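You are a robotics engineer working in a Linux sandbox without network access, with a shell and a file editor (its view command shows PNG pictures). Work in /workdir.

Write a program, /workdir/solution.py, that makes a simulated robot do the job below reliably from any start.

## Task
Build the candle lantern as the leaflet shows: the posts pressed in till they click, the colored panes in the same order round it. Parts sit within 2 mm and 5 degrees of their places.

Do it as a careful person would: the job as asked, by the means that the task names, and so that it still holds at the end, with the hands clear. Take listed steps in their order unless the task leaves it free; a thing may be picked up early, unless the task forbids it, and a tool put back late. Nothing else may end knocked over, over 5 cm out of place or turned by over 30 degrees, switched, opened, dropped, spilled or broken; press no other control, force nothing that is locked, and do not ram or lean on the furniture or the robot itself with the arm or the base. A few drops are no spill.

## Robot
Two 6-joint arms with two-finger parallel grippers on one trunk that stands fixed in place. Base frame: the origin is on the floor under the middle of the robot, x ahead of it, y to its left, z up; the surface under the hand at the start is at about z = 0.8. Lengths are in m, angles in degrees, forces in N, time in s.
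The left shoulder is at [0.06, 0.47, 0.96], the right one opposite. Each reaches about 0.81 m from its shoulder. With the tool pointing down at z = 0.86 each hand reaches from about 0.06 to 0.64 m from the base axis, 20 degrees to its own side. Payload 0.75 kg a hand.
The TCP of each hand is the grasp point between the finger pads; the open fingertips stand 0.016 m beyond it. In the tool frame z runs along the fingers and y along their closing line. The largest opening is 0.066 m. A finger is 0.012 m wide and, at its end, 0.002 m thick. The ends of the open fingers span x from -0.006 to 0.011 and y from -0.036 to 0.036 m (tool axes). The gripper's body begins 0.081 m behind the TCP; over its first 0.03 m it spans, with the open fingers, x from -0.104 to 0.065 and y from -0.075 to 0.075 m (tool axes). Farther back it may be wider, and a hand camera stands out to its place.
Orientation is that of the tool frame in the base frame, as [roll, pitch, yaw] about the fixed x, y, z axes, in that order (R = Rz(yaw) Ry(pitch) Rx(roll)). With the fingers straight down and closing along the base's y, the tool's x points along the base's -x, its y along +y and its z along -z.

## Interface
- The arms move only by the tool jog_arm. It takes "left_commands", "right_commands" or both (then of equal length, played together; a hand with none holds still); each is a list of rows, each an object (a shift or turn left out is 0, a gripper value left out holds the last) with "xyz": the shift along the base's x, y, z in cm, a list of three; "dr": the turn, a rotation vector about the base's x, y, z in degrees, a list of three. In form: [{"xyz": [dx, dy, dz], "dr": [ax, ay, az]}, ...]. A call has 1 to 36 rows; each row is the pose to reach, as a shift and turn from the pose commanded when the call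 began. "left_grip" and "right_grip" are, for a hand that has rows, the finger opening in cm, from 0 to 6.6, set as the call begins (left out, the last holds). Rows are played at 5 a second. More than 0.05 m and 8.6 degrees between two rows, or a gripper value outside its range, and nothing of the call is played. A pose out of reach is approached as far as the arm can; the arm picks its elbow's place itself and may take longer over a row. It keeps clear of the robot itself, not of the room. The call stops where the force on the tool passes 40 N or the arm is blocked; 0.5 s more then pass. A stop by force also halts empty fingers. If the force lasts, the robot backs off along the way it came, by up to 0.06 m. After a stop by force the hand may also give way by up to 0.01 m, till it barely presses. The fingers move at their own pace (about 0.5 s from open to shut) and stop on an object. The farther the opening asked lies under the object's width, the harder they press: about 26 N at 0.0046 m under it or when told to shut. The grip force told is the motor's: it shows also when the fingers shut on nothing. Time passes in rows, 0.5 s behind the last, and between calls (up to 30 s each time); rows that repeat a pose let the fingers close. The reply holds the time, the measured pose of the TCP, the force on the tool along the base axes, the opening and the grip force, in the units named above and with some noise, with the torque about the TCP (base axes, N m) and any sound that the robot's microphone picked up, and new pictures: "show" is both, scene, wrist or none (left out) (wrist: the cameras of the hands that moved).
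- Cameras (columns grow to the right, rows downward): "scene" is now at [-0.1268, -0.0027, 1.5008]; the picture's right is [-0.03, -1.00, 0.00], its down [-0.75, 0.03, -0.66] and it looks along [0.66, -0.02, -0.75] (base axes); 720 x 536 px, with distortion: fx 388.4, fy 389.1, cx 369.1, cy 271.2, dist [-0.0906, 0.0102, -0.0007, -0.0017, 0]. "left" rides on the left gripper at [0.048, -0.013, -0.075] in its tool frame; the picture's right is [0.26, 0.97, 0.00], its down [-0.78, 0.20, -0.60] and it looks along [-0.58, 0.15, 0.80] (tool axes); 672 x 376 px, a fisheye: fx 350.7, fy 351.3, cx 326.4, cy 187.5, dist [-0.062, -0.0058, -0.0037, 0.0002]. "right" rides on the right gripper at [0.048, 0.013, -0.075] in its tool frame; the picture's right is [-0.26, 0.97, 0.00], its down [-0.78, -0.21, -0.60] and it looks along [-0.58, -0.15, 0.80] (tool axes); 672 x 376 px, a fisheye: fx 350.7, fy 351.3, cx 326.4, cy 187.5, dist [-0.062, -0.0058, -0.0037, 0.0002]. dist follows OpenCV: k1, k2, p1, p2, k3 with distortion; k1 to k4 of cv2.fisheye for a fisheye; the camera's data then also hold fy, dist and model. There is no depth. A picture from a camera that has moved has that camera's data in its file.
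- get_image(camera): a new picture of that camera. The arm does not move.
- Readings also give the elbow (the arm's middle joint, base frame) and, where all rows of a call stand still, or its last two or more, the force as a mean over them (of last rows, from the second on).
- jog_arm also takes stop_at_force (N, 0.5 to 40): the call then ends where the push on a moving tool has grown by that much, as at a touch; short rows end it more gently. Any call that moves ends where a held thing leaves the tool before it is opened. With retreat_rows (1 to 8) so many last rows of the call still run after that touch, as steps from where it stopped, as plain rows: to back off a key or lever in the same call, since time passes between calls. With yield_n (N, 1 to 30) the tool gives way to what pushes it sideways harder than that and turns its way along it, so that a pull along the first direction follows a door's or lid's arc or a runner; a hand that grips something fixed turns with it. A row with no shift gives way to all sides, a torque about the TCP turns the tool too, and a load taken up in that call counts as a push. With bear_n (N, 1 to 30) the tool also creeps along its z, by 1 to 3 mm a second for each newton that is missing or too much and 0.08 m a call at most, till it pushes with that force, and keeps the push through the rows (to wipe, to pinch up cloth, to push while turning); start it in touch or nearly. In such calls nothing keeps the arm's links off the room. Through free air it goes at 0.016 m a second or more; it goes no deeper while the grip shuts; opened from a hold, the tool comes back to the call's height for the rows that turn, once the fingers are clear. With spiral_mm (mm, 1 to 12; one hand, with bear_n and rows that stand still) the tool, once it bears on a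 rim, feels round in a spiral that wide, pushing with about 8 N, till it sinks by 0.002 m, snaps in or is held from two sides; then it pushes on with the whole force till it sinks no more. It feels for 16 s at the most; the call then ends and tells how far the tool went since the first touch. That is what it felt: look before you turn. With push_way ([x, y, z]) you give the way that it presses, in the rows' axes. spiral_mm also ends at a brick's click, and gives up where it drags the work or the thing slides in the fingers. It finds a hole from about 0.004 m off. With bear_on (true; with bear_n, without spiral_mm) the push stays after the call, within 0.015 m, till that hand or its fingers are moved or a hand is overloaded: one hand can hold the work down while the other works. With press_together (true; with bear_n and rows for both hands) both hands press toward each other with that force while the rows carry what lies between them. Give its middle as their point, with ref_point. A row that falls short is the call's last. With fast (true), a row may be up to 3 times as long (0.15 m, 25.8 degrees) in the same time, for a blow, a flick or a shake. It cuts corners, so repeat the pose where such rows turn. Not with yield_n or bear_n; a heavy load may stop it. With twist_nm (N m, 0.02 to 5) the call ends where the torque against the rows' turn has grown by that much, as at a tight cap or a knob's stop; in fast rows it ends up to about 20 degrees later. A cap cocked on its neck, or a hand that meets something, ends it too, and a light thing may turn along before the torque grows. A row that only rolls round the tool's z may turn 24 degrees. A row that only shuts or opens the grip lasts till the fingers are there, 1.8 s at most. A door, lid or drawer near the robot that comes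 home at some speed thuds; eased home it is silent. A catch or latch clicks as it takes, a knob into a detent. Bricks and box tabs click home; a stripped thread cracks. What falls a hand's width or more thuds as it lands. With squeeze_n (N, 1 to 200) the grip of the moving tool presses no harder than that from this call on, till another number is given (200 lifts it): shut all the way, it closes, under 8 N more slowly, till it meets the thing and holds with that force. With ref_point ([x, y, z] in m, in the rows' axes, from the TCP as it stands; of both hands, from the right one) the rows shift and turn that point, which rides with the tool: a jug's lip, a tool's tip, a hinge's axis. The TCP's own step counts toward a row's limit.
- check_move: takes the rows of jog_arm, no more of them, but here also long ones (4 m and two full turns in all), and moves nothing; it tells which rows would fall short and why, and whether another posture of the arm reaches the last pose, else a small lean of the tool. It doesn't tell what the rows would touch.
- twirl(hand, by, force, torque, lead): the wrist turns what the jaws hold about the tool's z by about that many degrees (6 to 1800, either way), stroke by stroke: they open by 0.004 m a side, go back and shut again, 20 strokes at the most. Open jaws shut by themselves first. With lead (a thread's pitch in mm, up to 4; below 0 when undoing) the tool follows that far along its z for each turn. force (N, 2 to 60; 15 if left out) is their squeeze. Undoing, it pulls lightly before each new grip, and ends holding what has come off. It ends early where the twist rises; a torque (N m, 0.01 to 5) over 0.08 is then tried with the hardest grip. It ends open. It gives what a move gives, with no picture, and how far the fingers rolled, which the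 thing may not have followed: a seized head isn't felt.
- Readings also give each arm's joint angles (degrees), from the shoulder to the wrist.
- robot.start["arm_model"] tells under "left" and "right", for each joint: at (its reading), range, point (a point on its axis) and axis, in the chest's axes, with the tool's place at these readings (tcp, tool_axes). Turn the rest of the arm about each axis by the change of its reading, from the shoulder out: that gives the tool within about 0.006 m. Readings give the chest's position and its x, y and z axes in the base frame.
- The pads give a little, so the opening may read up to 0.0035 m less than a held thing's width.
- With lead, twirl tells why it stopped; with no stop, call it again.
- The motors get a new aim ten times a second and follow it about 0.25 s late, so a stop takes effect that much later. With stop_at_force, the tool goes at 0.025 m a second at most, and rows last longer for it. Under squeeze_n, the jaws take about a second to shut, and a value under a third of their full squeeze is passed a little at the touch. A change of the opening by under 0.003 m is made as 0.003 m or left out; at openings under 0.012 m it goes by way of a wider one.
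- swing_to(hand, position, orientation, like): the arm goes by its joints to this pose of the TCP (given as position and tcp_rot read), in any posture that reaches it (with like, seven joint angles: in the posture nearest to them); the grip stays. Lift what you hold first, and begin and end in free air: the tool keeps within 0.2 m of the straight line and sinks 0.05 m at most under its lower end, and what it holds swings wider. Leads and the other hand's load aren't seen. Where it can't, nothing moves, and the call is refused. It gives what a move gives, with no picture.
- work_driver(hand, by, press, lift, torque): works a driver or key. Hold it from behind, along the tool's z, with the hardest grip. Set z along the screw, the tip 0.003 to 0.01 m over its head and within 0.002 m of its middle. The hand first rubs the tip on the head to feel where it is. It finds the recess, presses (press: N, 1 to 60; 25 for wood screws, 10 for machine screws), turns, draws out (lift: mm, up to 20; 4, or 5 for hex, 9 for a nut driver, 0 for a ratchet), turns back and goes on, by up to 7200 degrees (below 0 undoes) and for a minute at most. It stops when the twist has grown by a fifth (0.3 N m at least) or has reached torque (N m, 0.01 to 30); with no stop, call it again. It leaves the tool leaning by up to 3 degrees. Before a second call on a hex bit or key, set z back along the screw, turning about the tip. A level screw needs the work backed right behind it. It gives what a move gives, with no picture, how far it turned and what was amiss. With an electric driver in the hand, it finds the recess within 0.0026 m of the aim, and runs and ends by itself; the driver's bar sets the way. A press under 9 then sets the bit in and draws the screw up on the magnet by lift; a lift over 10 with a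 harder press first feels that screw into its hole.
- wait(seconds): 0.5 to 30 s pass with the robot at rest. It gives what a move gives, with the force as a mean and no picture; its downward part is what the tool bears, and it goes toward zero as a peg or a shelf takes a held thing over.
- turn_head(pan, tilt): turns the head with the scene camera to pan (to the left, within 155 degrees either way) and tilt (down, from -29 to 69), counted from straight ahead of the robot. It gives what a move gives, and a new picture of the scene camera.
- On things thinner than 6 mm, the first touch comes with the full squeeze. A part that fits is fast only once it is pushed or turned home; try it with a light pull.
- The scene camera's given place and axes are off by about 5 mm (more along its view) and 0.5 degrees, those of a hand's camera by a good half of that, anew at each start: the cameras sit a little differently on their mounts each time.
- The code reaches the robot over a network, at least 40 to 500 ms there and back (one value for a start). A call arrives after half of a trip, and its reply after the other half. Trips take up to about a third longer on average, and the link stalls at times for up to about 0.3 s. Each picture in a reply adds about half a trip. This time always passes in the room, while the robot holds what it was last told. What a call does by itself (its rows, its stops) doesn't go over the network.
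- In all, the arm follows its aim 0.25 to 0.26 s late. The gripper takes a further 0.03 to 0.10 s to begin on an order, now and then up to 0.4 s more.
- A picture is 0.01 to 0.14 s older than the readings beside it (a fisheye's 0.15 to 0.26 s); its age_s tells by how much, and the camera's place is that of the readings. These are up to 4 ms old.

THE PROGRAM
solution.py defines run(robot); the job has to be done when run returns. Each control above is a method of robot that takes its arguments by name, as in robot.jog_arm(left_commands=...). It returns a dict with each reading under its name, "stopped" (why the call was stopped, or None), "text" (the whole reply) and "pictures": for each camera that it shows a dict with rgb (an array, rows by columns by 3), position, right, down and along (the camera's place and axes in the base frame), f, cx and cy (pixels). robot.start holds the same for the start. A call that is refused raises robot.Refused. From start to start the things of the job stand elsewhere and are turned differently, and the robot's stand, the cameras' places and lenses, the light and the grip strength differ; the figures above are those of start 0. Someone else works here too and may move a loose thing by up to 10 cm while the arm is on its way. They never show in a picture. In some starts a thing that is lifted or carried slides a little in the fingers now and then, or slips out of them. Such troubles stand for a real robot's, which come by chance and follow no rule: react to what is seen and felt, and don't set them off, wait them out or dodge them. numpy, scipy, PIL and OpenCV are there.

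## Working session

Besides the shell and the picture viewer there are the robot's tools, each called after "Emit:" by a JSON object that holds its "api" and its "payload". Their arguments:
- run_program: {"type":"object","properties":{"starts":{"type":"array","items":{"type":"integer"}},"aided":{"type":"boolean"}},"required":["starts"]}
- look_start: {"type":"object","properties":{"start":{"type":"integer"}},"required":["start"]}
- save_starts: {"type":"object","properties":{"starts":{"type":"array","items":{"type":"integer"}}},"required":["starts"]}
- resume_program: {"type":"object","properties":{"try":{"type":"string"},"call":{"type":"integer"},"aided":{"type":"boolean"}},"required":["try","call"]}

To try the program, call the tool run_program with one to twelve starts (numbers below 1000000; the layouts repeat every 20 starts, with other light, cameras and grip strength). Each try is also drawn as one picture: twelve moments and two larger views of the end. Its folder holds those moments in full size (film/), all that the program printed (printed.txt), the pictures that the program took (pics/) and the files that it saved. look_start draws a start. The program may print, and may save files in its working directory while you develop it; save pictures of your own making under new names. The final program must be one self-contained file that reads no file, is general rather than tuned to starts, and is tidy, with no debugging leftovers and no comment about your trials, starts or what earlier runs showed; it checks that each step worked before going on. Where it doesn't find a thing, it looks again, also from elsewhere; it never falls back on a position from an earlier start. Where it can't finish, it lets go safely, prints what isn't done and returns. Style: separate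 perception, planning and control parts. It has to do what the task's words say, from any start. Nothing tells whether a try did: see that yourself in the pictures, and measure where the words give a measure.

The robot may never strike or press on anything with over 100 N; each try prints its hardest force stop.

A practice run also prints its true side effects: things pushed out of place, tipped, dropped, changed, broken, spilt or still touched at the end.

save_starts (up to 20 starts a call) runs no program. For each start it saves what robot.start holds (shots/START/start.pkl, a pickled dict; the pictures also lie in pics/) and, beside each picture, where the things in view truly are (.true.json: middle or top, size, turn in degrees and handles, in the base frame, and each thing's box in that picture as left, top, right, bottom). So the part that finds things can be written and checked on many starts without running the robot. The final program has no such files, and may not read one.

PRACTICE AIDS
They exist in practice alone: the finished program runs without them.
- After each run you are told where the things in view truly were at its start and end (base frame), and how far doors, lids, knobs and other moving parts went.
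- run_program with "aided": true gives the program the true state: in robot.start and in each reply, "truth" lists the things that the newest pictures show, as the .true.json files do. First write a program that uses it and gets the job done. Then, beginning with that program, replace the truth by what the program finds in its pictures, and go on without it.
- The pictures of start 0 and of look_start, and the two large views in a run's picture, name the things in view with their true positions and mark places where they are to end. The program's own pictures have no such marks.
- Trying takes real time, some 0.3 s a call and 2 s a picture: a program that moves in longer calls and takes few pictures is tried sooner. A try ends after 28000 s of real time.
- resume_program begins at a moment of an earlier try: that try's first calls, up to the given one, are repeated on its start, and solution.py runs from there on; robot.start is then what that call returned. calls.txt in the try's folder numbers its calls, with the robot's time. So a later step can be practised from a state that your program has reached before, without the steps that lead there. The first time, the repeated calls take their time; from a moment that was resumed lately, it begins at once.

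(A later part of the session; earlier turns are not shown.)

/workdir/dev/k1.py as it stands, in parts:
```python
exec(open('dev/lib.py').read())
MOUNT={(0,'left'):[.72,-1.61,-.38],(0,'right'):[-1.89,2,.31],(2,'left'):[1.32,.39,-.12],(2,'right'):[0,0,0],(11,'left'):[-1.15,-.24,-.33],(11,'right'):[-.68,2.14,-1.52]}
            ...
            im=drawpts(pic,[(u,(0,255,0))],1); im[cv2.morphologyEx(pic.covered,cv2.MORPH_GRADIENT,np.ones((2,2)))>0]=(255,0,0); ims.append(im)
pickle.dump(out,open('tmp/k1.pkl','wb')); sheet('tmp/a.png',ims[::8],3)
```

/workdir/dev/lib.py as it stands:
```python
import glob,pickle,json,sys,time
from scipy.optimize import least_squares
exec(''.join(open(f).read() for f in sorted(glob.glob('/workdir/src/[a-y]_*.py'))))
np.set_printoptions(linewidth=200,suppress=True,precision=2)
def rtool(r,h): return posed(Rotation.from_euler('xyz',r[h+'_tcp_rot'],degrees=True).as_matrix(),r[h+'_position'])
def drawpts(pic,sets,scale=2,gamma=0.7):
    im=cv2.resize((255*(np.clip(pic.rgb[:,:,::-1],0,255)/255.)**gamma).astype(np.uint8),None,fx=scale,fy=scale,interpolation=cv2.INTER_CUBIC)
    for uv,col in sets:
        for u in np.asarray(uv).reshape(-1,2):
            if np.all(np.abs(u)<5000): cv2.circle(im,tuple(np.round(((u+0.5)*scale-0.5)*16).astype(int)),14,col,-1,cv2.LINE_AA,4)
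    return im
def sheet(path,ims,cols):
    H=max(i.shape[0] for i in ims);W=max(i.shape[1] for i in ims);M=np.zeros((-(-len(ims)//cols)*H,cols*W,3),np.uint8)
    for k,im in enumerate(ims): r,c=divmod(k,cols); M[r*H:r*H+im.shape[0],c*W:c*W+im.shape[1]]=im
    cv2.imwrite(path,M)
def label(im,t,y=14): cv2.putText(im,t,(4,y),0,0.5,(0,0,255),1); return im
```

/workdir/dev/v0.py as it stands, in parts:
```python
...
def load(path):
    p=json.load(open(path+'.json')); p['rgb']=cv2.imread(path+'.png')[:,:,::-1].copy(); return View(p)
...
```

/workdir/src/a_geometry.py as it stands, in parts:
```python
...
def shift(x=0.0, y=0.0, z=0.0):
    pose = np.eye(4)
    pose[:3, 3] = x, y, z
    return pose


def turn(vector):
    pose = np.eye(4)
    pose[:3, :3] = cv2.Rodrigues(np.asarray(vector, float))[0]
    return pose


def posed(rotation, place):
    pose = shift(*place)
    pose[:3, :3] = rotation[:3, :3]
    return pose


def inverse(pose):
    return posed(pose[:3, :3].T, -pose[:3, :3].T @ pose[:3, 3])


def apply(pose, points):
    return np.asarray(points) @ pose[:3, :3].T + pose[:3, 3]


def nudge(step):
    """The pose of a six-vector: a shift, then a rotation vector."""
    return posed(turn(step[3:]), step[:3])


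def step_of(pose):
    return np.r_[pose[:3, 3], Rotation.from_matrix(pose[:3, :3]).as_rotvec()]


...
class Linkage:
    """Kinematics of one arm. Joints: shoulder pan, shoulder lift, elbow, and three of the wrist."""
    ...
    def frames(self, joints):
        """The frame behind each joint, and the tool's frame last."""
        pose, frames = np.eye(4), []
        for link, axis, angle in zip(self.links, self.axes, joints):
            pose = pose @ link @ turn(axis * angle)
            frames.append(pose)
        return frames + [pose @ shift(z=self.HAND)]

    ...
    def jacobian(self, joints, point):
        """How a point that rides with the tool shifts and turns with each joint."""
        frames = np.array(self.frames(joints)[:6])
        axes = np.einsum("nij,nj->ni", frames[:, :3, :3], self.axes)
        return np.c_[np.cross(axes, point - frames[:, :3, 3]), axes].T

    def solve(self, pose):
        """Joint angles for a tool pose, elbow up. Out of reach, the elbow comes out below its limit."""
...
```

View /workdir/tmp/a.png

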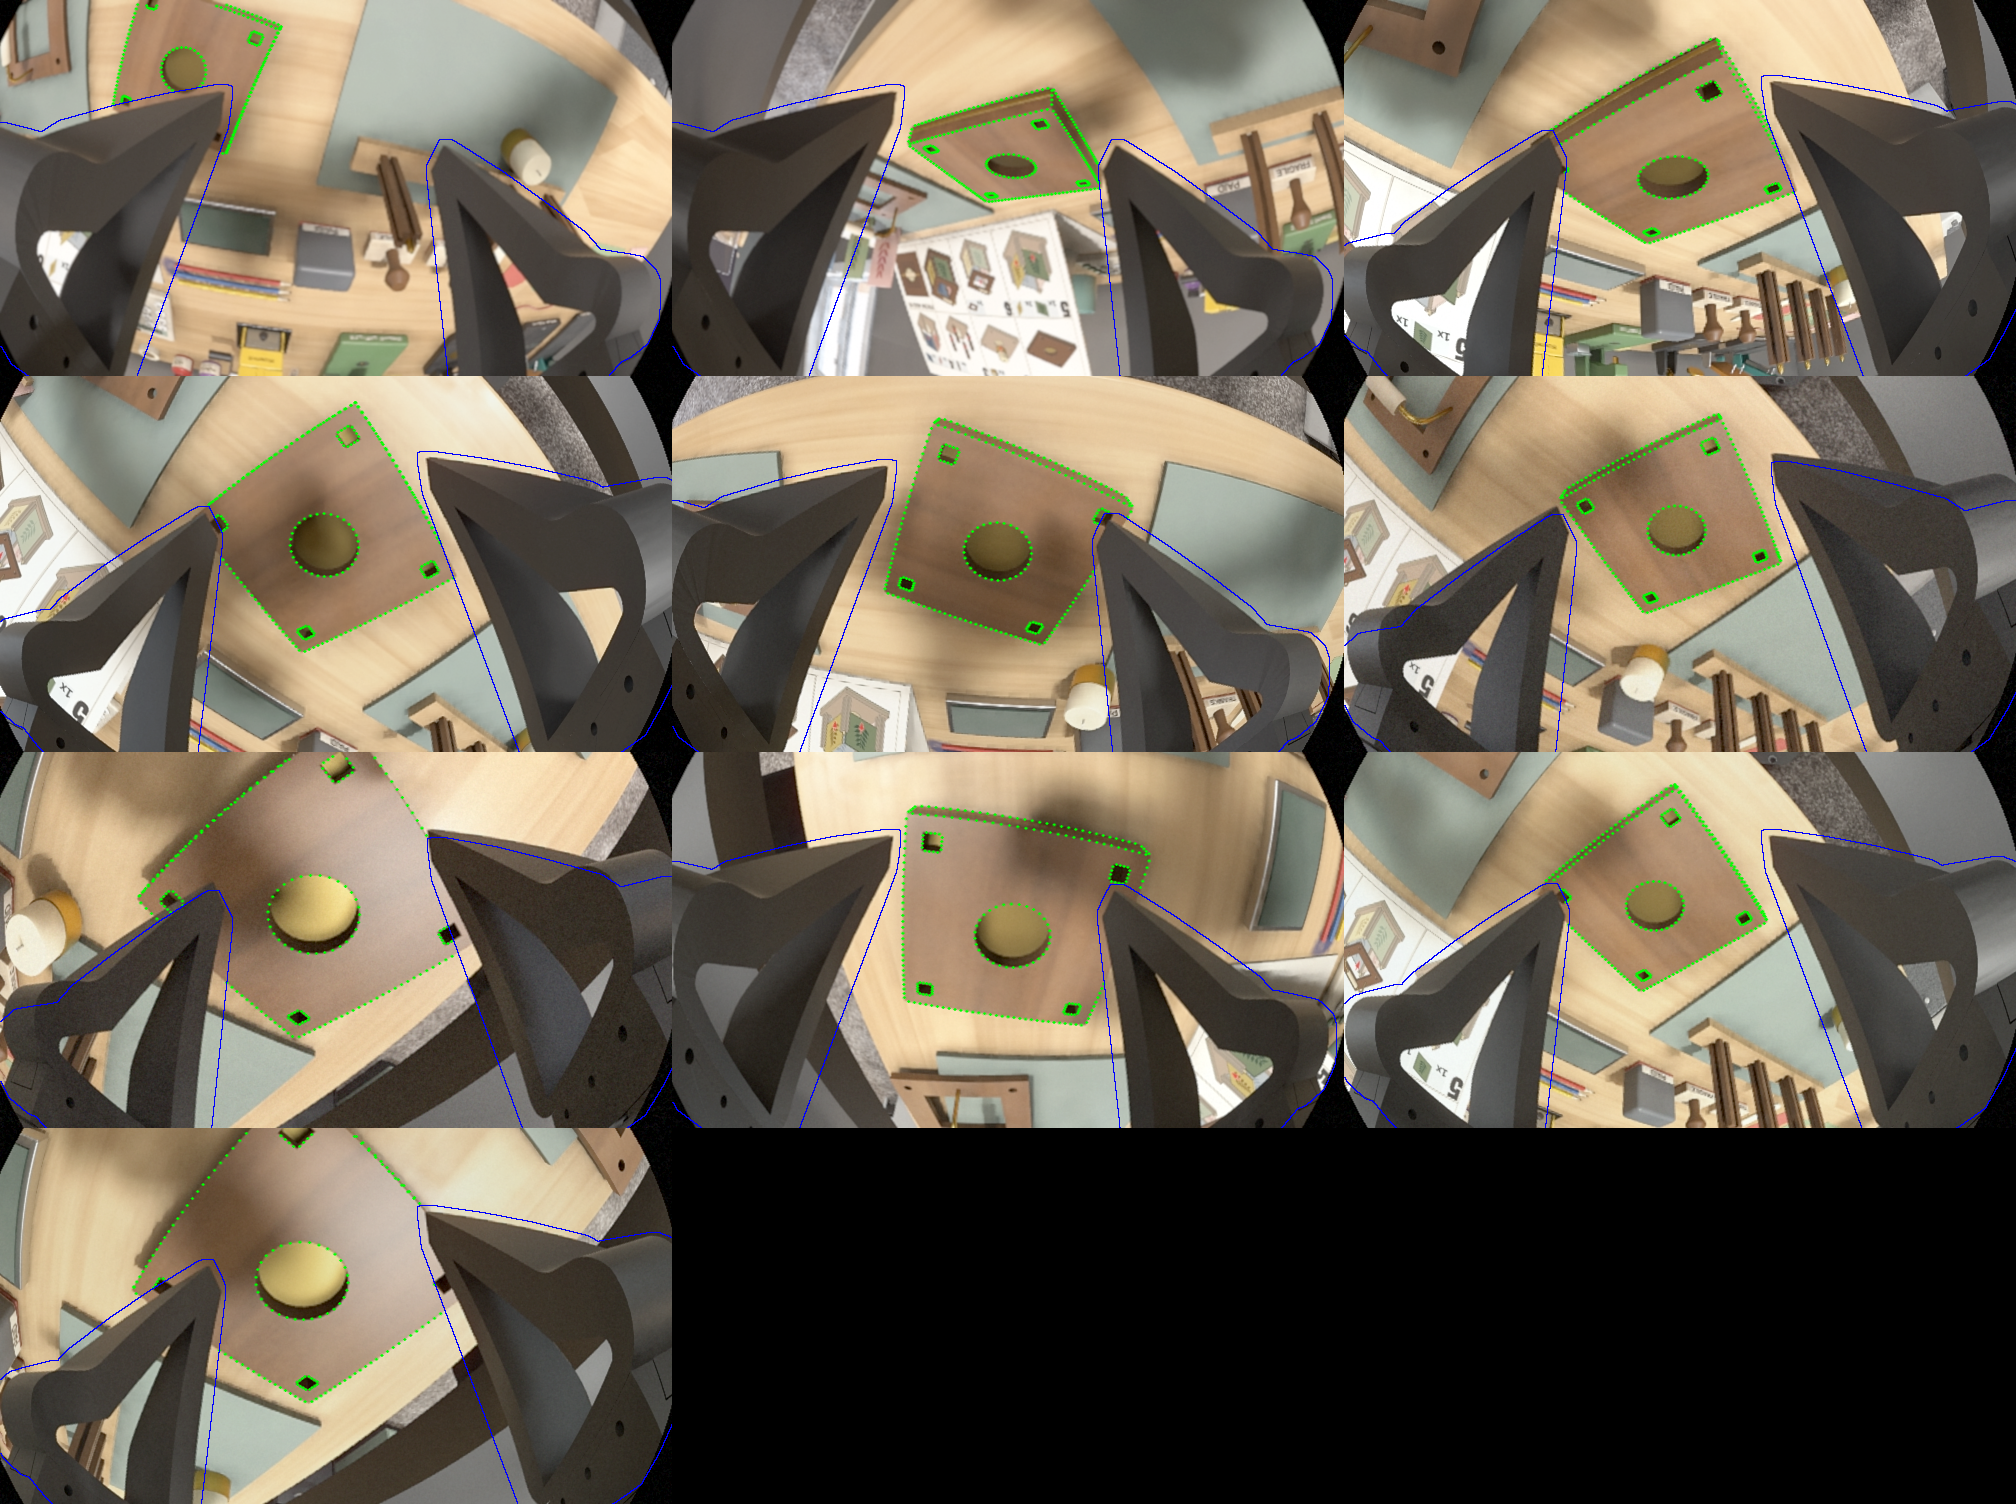

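```bash
cd /workdir; cat > dev/k2.py <<'E'
exec(open('dev/lib.py').read())
D=pickle.load(open('tmp/k1.pkl','rb'))
def grav(K,q):
    F=K.frames(q); t=np.zeros(6)
    for m,P,n in((1.3,apply(F[1],[.03,0,.15]),2),(1.0,apply(F[2],[0,0,.17]),3),(1.1,apply(F[6],[0,0,-.11]),6)): t[:n]+=(-9.8*m*K.jacobian(q,P)[2])[:n]
    return t
for name,use in (('joints','j'),('tool','t'),('j+t','jt'),('t+base','tb'),('j+t+flex','jtf'),('j+t+gain','jtg'),('all','jtbfg')):
    R=[]
    for s in(0,2,11):
        for h in HANDS:
            d=[x for x in D if x[:2]==(s,h)][1:]; K=Linkage(h); G=[grav(K,x[2]) for x in d]
            sg=np.r_[[.03]*6,[.005]*3,[.05]*3,[.005]*3,[.02]*3,[.002]*6,[.01]*6,.0004,.0004,.006]
            on=np.r_[np.repeat([c in use for c in('j','t','b','f','g')],6),1,1,1]
            def res(z):
                x=z*sg*on; r=[]
                for (_,_,q,W,T,M),g in zip(d,G):
                    B=shift(.4,0,.9)@nudge(x[12:18])@shift(-.4,0,-.9)
                    tool=B@K.tool(q+x[:6]+x[18:24]*g+x[24:30]*(q-d[0][2]))@nudge(x[6:12]); Wp=W@nudge([x[30],x[31],0,0,0,x[32]])
                    r.append(step_of(inverse(Wp)@tool@M@T)/np.r_[[.0003]*3,[.002]*3])
                return np.r_[np.ravel(r),z]
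            o=least_squares(res,np.zeros(33)); r=o.fun[:-33].reshape(-1,6)*np.r_[[.3]*3,[.002/DEG]*3]; R.append(r); x=o.x*sg
            if use in('jt','tb'): print('  ',s,h,'j',x[:6]/DEG,'t',x[6:9]*1e3,x[9:12]/DEG,'b',x[12:15]*1e3,x[15:18]/DEG,'rms',r.std(0))
    print(name,np.vstack(R).std(0))
E
time python3 dev/k2.py
```

```text
joints [1.01 1.25 0.66 0.21 0.21 0.12]
tool [2.6  2.51 2.76 1.18 1.23 0.67]
   0 left j [ 0.11  0.32 -0.06 -0.06 -0.29 -0.78] t [-1.32  0.49 -0.29] [-0.48 -0.25  2.17] b [ 0. -0. -0.] [0. 0. 0.] rms [0.22 0.24 0.34 0.18 0.16 0.14]
   0 right j [ 0.9   0.29 -0.17 -2.42 -0.16  0.32] t [-1.45 -0.4   0.59] [ 0.03 -0.21  0.88] b [-0. -0. -0.] [-0. -0.  0.] rms [0.37 0.23 0.17 0.11 0.1  0.1 ]
   2 left j [-1.09 -0.42  0.6   3.81 -1.34 -0.1 ] t [-1.49  0.68  0.54] [-0.05  0.01  0.27] b [0. 0. 0.] [0. 0. 0.] rms [0.26 0.28 0.49 0.12 0.12 0.06]
   2 right j [ 0.69  0.17  0.01 -1.8  -0.45  0.21] t [-4.53  0.48 -4.69] [-0.05 -0.15  0.57] b [-0.  0.  0.] [-0.  0.  0.] rms [0.19 0.11 0.16 0.07 0.08 0.05]
   11 left j [-0.11  0.74 -0.67 -1.42  2.24 -0.56] t [-1.89 -0.32 -0.32] [0.07 0.24 1.55] b [0. 0. 0.] [-0. -0. -0.] rms [0.7  0.37 0.47 0.13 0.19 0.15]
   11 right j [-0.24  0.    0.01  1.39 -0.76 -1.09] t [-1.22 -0.48  0.51] [-0.05 -0.16 -3.04] b [-0. -0. -0.] [-0.  0.  0.] rms [0.24 0.26 0.34 0.07 0.09 0.11]
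j+t [0.36 0.26 0.35 0.12 0.13 0.11]
   0 left j [0. 0. 0. 0. 0. 0.] t [-1.34  0.58 -0.68] [-0.37 -0.32  2.99] b [-0.64 -0.73 -2.74] [ 0.12 -0.14  0.16] rms [0.27 0.33 0.63 0.19 0.14 0.15]
   0 right j [0. 0. 0. 0. 0. 0.] t [-1.36  0.46  1.52] [-0.67 -0.33  0.88] b [-0.17  2.88  1.26] [-1.5  -2.31  0.87] rms [3.22 1.79 2.74 0.28 0.33 0.37]
   2 left j [0. 0. 0. 0. 0. 0.] t [-1.41  2.92 -3.47] [-1.13  0.26  0.55] b [-2.    2.57 -5.33] [-3.35  3.08  2.73] rms [4.35 4.02 4.46 0.35 0.45 0.45]
   2 right j [0. 0. 0. 0. 0. 0.] t [-4.45  1.41 -5.21] [-0.53 -0.26  0.53] b [0.19 3.37 0.42] [-0.85 -1.78  1.18] rms [1.43 2.53 2.04 0.25 0.26 0.21]
   11 left j [0. 0. 0. 0. 0. 0.] t [-2.38 -0.32  7.55] [0.68 0.26 2.08] b [2.39 5.92 4.33] [ 2.76 -0.6  -0.33] rms [1.34 2.06 3.27 0.44 0.37 0.49]
   11 right j [0. 0. 0. 0. 0. 0.] t [-1.17 -1.4  -1.98] [ 0.34 -0.13 -4.15] b [-0.52  1.6  -1.55] [ 1.47  0.92 -0.57] rms [0.83 2.01 1.95 0.23 0.18 0.16]
t+base [2.4  2.4  2.77 0.3  0.31 0.33]
j+t+flex [0.37 0.26 0.21 0.13 0.14 0.1 ]
j+t+gain [0.33 0.25 0.22 0.12 0.13 0.08]
all [0.29 0.22 0.21 0.11 0.1  0.08]
real	0m43.418s
user	0m38.416s
sys	0m0.134s
```

```bash
cd /workdir
cat > dev/k3.py <<'E'
exec(open('dev/lib.py').read())
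def grav(K,q):
    F=K.frames(q); t=np.zeros(6)
    for m,P,n in((1.3,apply(F[1],[.03,0,.15]),2),(1.0,apply(F[2],[0,0,.17]),3),(1.1,apply(F[6],[0,0,-.11]),6)): t[:n]+=(-9.8*m*K.jacobian(q,P)[2])[:n]
    return t
for s in(0,2,11):
    L=pickle.load(open(f'runs/008_start{s}/log.pkl','rb'))
    for h in HANDS:
        K=Linkage(h); aim=rtool(L[0][2],h); rows=[]
        for n,k,r in L[1:]:
            if h+'_commands' not in k: continue
            c=k[h+'_commands'][-1]; new=posed(turn(np.array(c['dr'])*DEG)@aim,aim[:3,3]+np.array(c['xyz'])/100); d=K.solve(new)-K.solve(aim); aim=new
            if 'hand out of reach' in r['text']: print('OOR')
            q=K.solve(rtool(r,h)); rows.append((d/DEG,(q-K.solve(aim))/DEG,grav(K,q)))
        d,e,g=map(np.array,zip(*rows)); o=''
        for j in range(6):
            k=np.abs(d[:,j])>3; A=np.c_[-np.sign(d[k,j]),np.ones(k.sum())]
            if j in(1,2): A=np.c_[A,g[k,j]-g[k,j].mean()]
            x=np.linalg.lstsq(A,e[k,j],rcond=None)[0]; o+=' |q%d b%.2f s%+.2f%s r%.2f'%(j,x[0],x[1],'%+.2f/Nm'%x[2] if j in(1,2) else '',np.std(A@x-e[k,j]))
        print(s,h[0],o)
E
python3 dev/k3.py
```

```text
0 l  |q0 b0.00 s-0.22 r0.23 |q1 b0.80 s+0.11+0.16/Nm r0.48 |q2 b0.74 s+0.04-1.35/Nm r0.74 |q3 b-0.37 s+0.29 r0.95 |q4 b0.20 s+0.72 r0.99 |q5 b-0.09 s-0.47 r0.54
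0 r  |q0 b0.03 s-0.28 r0.28 |q1 b0.64 s+0.23+0.06/Nm r0.44 |q2 b0.63 s+0.41-0.59/Nm r0.84 |q3 b-0.01 s+0.82 r0.75 |q4 b0.17 s+0.22 r0.95 |q5 b0.21 s-0.43 r0.70
2 l  |q0 b0.05 s-0.32 r0.34 |q1 b0.86 s-0.01+0.15/Nm r0.70 |q2 b0.65 s-0.34-2.20/Nm r1.17 |q3 b-0.46 s+0.53 r1.38 |q4 b0.23 s+1.23 r1.23 |q5 b-0.38 s-0.54 r0.79
2 r  |q0 b0.00 s-0.35 r0.35 |q1 b0.69 s+0.27+0.12/Nm r0.41 |q2 b0.58 s+0.26-0.81/Nm r0.78 |q3 b0.29 s+1.02 r1.11 |q4 b-0.03 s+0.42 r0.91 |q5 b0.31 s-0.57 r1.02
11 l  |q0 b-0.02 s-0.39 r0.31 |q1 b0.51 s+0.18+0.08/Nm r0.92 |q2 b0.17 s-0.45+0.09/Nm r1.71 |q3 b-0.77 s+0.83 r1.02 |q4 b-0.28 s+1.37 r1.43 |q5 b-0.20 s-0.72 r0.93
11 r  |q0 b0.01 s-0.22 r0.33 |q1 b0.65 s+0.32+0.12/Nm r0.30 |q2 b0.45 s+0.30-0.41/Nm r0.54 |q3 b0.09 s+0.98 r1.10 |q4 b-0.04 s+0.29 r0.71 |q5 b0.32 s-0.51 r1.01
```

```bash
cd /workdir; cat > dev/k4.py <<'E'
exec(open('dev/lib.py').read())
L=pickle.load(open(f'runs/008_start11/log.pkl','rb')); h='left'
K=Linkage(h); aim=rtool(L[0][2],h)
for n,k,r in L[1:]:
    if h+'_commands' not in k: continue
    c=k[h+'_commands'][-1]; new=posed(turn(np.array(c['dr'])*DEG)@aim,aim[:3,3]+np.array(c['xyz'])/100); d=K.solve(new)-K.solve(aim); aim=new
    q=K.solve(rtool(r,h)); print((d/DEG).round(),(q-K.solve(aim))/DEG,(rtool(r,h)-aim)[:3,3]*1000,len(k[h+'_commands']),r['stopped'],[x for x in r if not x.startswith(('left_','right_','chest','head','t','pict','stopp')) and 'allow' not in x])
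print(L[5][2]['text'][:1500])
E
python3 dev/k4.py
```

```text
[-85. -55.  62.   0.  -9. -84.] [-0.83  1.11 -2.52  1.35  2.49 -0.52] [1.8 0.2 7.9] 23 None []
[ 84.  29. -24.   0.  -5.  84.] [-0.03 -0.77  0.36  0.16  0.52 -0.14] [-2.6  3.2  3.8] 18 None []
[  7.  19. -16.   0.  -3. -53.] [-0.68 -0.58  0.45  1.42  0.69 -0.44] [-0.94  4.13  2.9 ] 10 None []
[-1.  9. -6. -0. -3. -1.] [-0.36 -1.11  1.75  1.43  0.14 -0.51] [-4.68  5.23  1.4 ] 4 None []
[  1. -21.  40.  -1. -39.   1.] [-0.94  0.36 -0.06  2.55  0.96 -2.4 ] [ 0.23  3.82 -3.84] 5 None []
[ -5.  22. -43.   1.  41. -51.] [-0.38  0.09 -0.49  1.55  1.97 -0.49] [-4.15  3.21  1.8 ] 9 None []
[-12. -15.  34.  27. -29. -26.] [-0.52  1.56 -1.6   0.47  3.29 -0.12] [-2.22  2.78 -5.6 ] 6 None []
[ 21.  19. -45. -27.  36. 125.] [-0.26 -1.36  2.3   0.15 -0.81 -0.41] [0.02 4.77 1.2 ] 16 None []
[ 11. -14.  37. -26. -32.  24.] [-0.07  0.3   0.85 -0.03 -0.45 -0.67] [-0.38  3.38 -7.2 ] 6 None []
[-12. -31.  44.  21. -33. -65.] [-0.45 -0.25 -0.43  3.44  1.1  -3.63] [-1.94 -0.04  2.22] 9 None []
[ -8.  52. -85.   6.  62. -93.] [-0.1   2.63 -5.1   0.87  4.79  0.06] [-2.92  0.67  0.3 ] 14 None []
[  5. -12.  18.   0.  -6.  85.] [-0.77  0.69  0.38  1.42  0.12 -1.22] [ 0.72  3.53 -8.4 ] 12 None []
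[ -6. -28.  22.  -0.   6.  54.] [ 0.14  0.45 -0.65 -0.    0.21 -0.16] [ 0.4 -2.4  0.1] 10 None []
[-82. -11.  37.  -0. -26. -82.] [-0.75  0.13 -1.02  1.57  2.08 -1.33] [-0.9 -1.1  4.1] 18 None []
[0. 0. 0. 0. 0. 0.] [-0.75  0.1  -0.96  1.57  2.05 -1.33] [-1.1 -1.2  4. ] 4 None []
[0. 0. 0. 0. 0. 0.] [-0.73  0.11 -0.97  1.56  2.27 -1.31] [-1.7 -1.6  4. ] 4 None []
[0. 0. 0. 0. 0. 0.] [-0.74  0.07 -0.92  1.71  2.22 -1.48] [-1.6 -2.   4. ] 4 None []
[0. 0. 0. 0. 0. 0.] [-0.74 -0.08 -0.86  1.62  2.04 -1.44] [-1.4 -1.6  4.6] 4 None []
[0. 0. 0. 0. 0. 0.] [-0.75 -0.11 -0.82  1.62  2.04 -1.46] [-1.6 -1.6  4.6] 4 None []
[0. 0. 0. 0. 0. 0.] [-0.78 -0.14 -0.79  1.82  1.9  -1.67] [-1.1 -1.9  4.6] 1 None []
[ -2. -18. -12.  -0.  30.  -2.] [-1.01  0.9  -1.18  1.61  2.1  -0.97] [-1.  -1.5  2. ] 7 None []
time_s: 15.2
left_position: [0.2951, 0.0228, 0.9579]
left_tcp_rot: [-178.6, -0.6, 120.3]
left_contact_force: [-3.2, 7.4, -1.7]
left_mean force: [-4.77, 8.23, -2.19]
left_moment: [0.03, -0.03, 0.06]
left_width: 0.0661
left_grasp_force: 0.1
left_joint angles: [61.7, 31.7, 0.0, 63.3, 1.4, 85.6, 1.9]
left_elbow: [0.159, 0.2861, 1.1841]
right_position: [0.3007, -0.5994, 1.0793]
right_tcp_rot: [178.9, -0.3, -180.0]
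right_contact_force: [2.7, -0.9, 1.5]
right_mean force: [3.49, -0.67, 1.21]
right_moment: [-0.06, 0.03, -0.07]
right_width: 0.0661
right_grasp_force: 0.0
right_joint angles: [-28.8, -15.6, 0.0, 103.0, 0.8, 93.5, -28.8]
right_elbow: [0.039, -0.4591, 1.2647]
left joints allow a turn about the tool's z of: [170.0, -170.0]
chest position: [0.0001, -0.0002, 0.9601]
chest axes: [[1.0, 0.0, 0.0], [0.0, 1.0, 0.0], [0.0, 0.0, 1.0]]
head pan, tilt: [-1.7, 57.2]
```

```bash
cd /workdir; cat > dev/k3.py <<'E'
exec(open('dev/lib.py').read())
def grav(K,q):
    F=K.frames(q); t=np.zeros(6)
    for m,P,n in((1.3,apply(F[1],[.03,0,.15]),2),(1.0,apply(F[2],[0,0,.17]),3),(1.1,apply(F[6],[0,0,-.11]),6)): t[:n]+=(-9.8*m*K.jacobian(q,P)[2])[:n]
    return t
for s in(0,2,11):
    L=pickle.load(open(f'runs/008_start{s}/log.pkl','rb'))
    for h in HANDS:
        K=Linkage(h); aim=rtool(L[0][2],h); rows=[]
        for n,k,r in L[1:]:
            if h+'_commands' not in k: continue
            c=k[h+'_commands'][-1]; new=posed(turn(np.array(c['dr'])*DEG)@aim,aim[:3,3]+np.array(c['xyz'])/100); d=K.solve(new)-K.solve(aim); aim=new
            q=K.solve(rtool(r,h)); rows.append((d/DEG,q,aim,grav(K,q)))
        def res(x):
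            return np.concatenate([((q-K.solve(posed(turn(x[3:6]*DEG)@a,a[:3,3]+x[:3]*MM)))/DEG+np.sign(d)*x[6:12]-x[12:18]*g)*(np.abs(d)>2) for d,q,a,g in rows]+[x[12:18]*[9,.01,.01,.1,.1,9]])
        o=least_squares(res,np.zeros(18)); x=o.x; r=o.fun[:-6].reshape(-1,6)
        print(s,h[0],'off',x[:6].round(1),'band',x[6:12],'sag/Nm',x[13:17].round(3),'rms',np.sqrt((r**2).sum(0)/(r!=0).sum(0)))
print(np.array([g for d,q,a,g in rows])[::3])
E
python3 dev/k3.py
```

```text
0 l off [ 0.4 -1.1  5.3 -0.5  0.1 -0.4] band [-0.02  0.65  0.68  0.06  0.35  0.01] sag/Nm [ 0.05  0.16 -1.19 -0.83] rms [0.29 0.56 0.68 0.61 0.85 0.31]
0 r off [-1.5 -2.7  0.6  0.1  0.8  0.1] band [ 0.1   0.51  0.24 -0.37 -0.    0.08] sag/Nm [ 0.08 -0.04 -0.6   0.55] rms [0.29 0.42 0.65 0.53 0.77 0.39]
2 l off [ 0.9  1.1  7.9 -0.4  0.4 -0.3] band [ 0.07  0.67  0.46  0.03  0.28 -0.28] sag/Nm [ 0.07  0.1  -1.77 -1.18] rms [0.39 0.65 1.   0.78 1.06 0.49]
2 r off [-0.9 -2.2  1.5  0.2  0.9  0.2] band [-0.    0.52  0.32 -0.15  0.01  0.1 ] sag/Nm [ 0.07  0.02 -0.99 -0.57] rms [0.31 0.49 0.62 0.73 0.76 0.59]
11 l off [ 6.2 -2.5  8.  -1.   0.2 -0.1] band [-0.14  0.47  0.58 -0.41 -0.13 -0.2 ] sag/Nm [-0.02  0.37  0.72  1.58] rms [0.7  0.86 1.4  0.37 1.16 0.63]
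11 r off [-0.3 -1.1  1.1  0.3  0.7  0.2] band [ 0.02  0.5   0.32 -0.32 -0.02  0.12] sag/Nm [ 0.06  0.07 -0.63  0.16] rms [0.32 0.34 0.42 0.68 0.58 0.61]
[[ 0.    4.25  4.88 -0.01 -0.01  0.  ]
 [ 0.    9.54  4.59 -0.01 -0.01  0.  ]
 [ 0.    8.86  4.32  0.32  0.04  0.  ]
 [ 0.    4.45  4.4   0.02  0.47 -0.  ]
 [ 0.   10.39  4.63 -0.02 -0.2  -0.  ]
 [ 0.    6.76  5.02  0.24  0.18 -0.  ]
 [ 0.    6.75  5.02  0.25  0.18  0.  ]
 [ 0.    6.73  5.02  0.25  0.18  0.  ]]
```

```bash
cd /workdir; sed -i 's/posed(turn(x\[3:6\]\*DEG)@a,/posed(a@turn(x[3:6]*DEG),/; /^print(np.array/d' dev/k3.py; python3 dev/k3.py
```

```text
0 l off [-1.1 -1.6  9.2  0.9 -0.9  0.2] band [0.27 0.68 0.49 0.13 0.12 0.49] sag/Nm [0.11 0.12 0.87 0.12] rms [0.19 0.15 0.17 0.14 0.19 0.16]
0 r off [-0.1 -0.4  6.6 -0.7 -0.8 -0.1] band [0.23 0.69 0.46 0.11 0.19 0.33] sag/Nm [0.11 0.08 0.89 1.01] rms [0.1  0.23 0.37 0.14 0.25 0.2 ]
2 l off [-0.8 -0.4 13.3  1.3 -1.  -0. ] band [ 0.3   0.7   0.25  0.25 -0.05  0.32] sag/Nm [0.14 0.1  0.16 0.34] rms [0.12 0.16 0.37 0.16 0.19 0.18]
2 r off [ 0.6  0.1  6.9 -0.9 -0.7 -0. ] band [0.11 0.67 0.5  0.21 0.16 0.3 ] sag/Nm [ 0.1   0.14  0.44 -0.19] rms [0.22 0.27 0.36 0.15 0.28 0.25]
11 l off [ 0.2 -0.2 13.4  1.2 -1.2  0.1] band [0.24 0.79 0.63 0.33 0.2  0.43] sag/Nm [0.12 0.13 1.28 0.78] rms [0.1  0.16 0.22 0.1  0.19 0.16]
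11 r off [ 1.1  0.8  6.7 -0.8 -0.9 -0. ] band [0.21 0.66 0.46 0.18 0.12 0.45] sag/Nm [0.11 0.16 1.11 0.38] rms [0.13 0.17 0.2  0.21 0.2  0.21]
```

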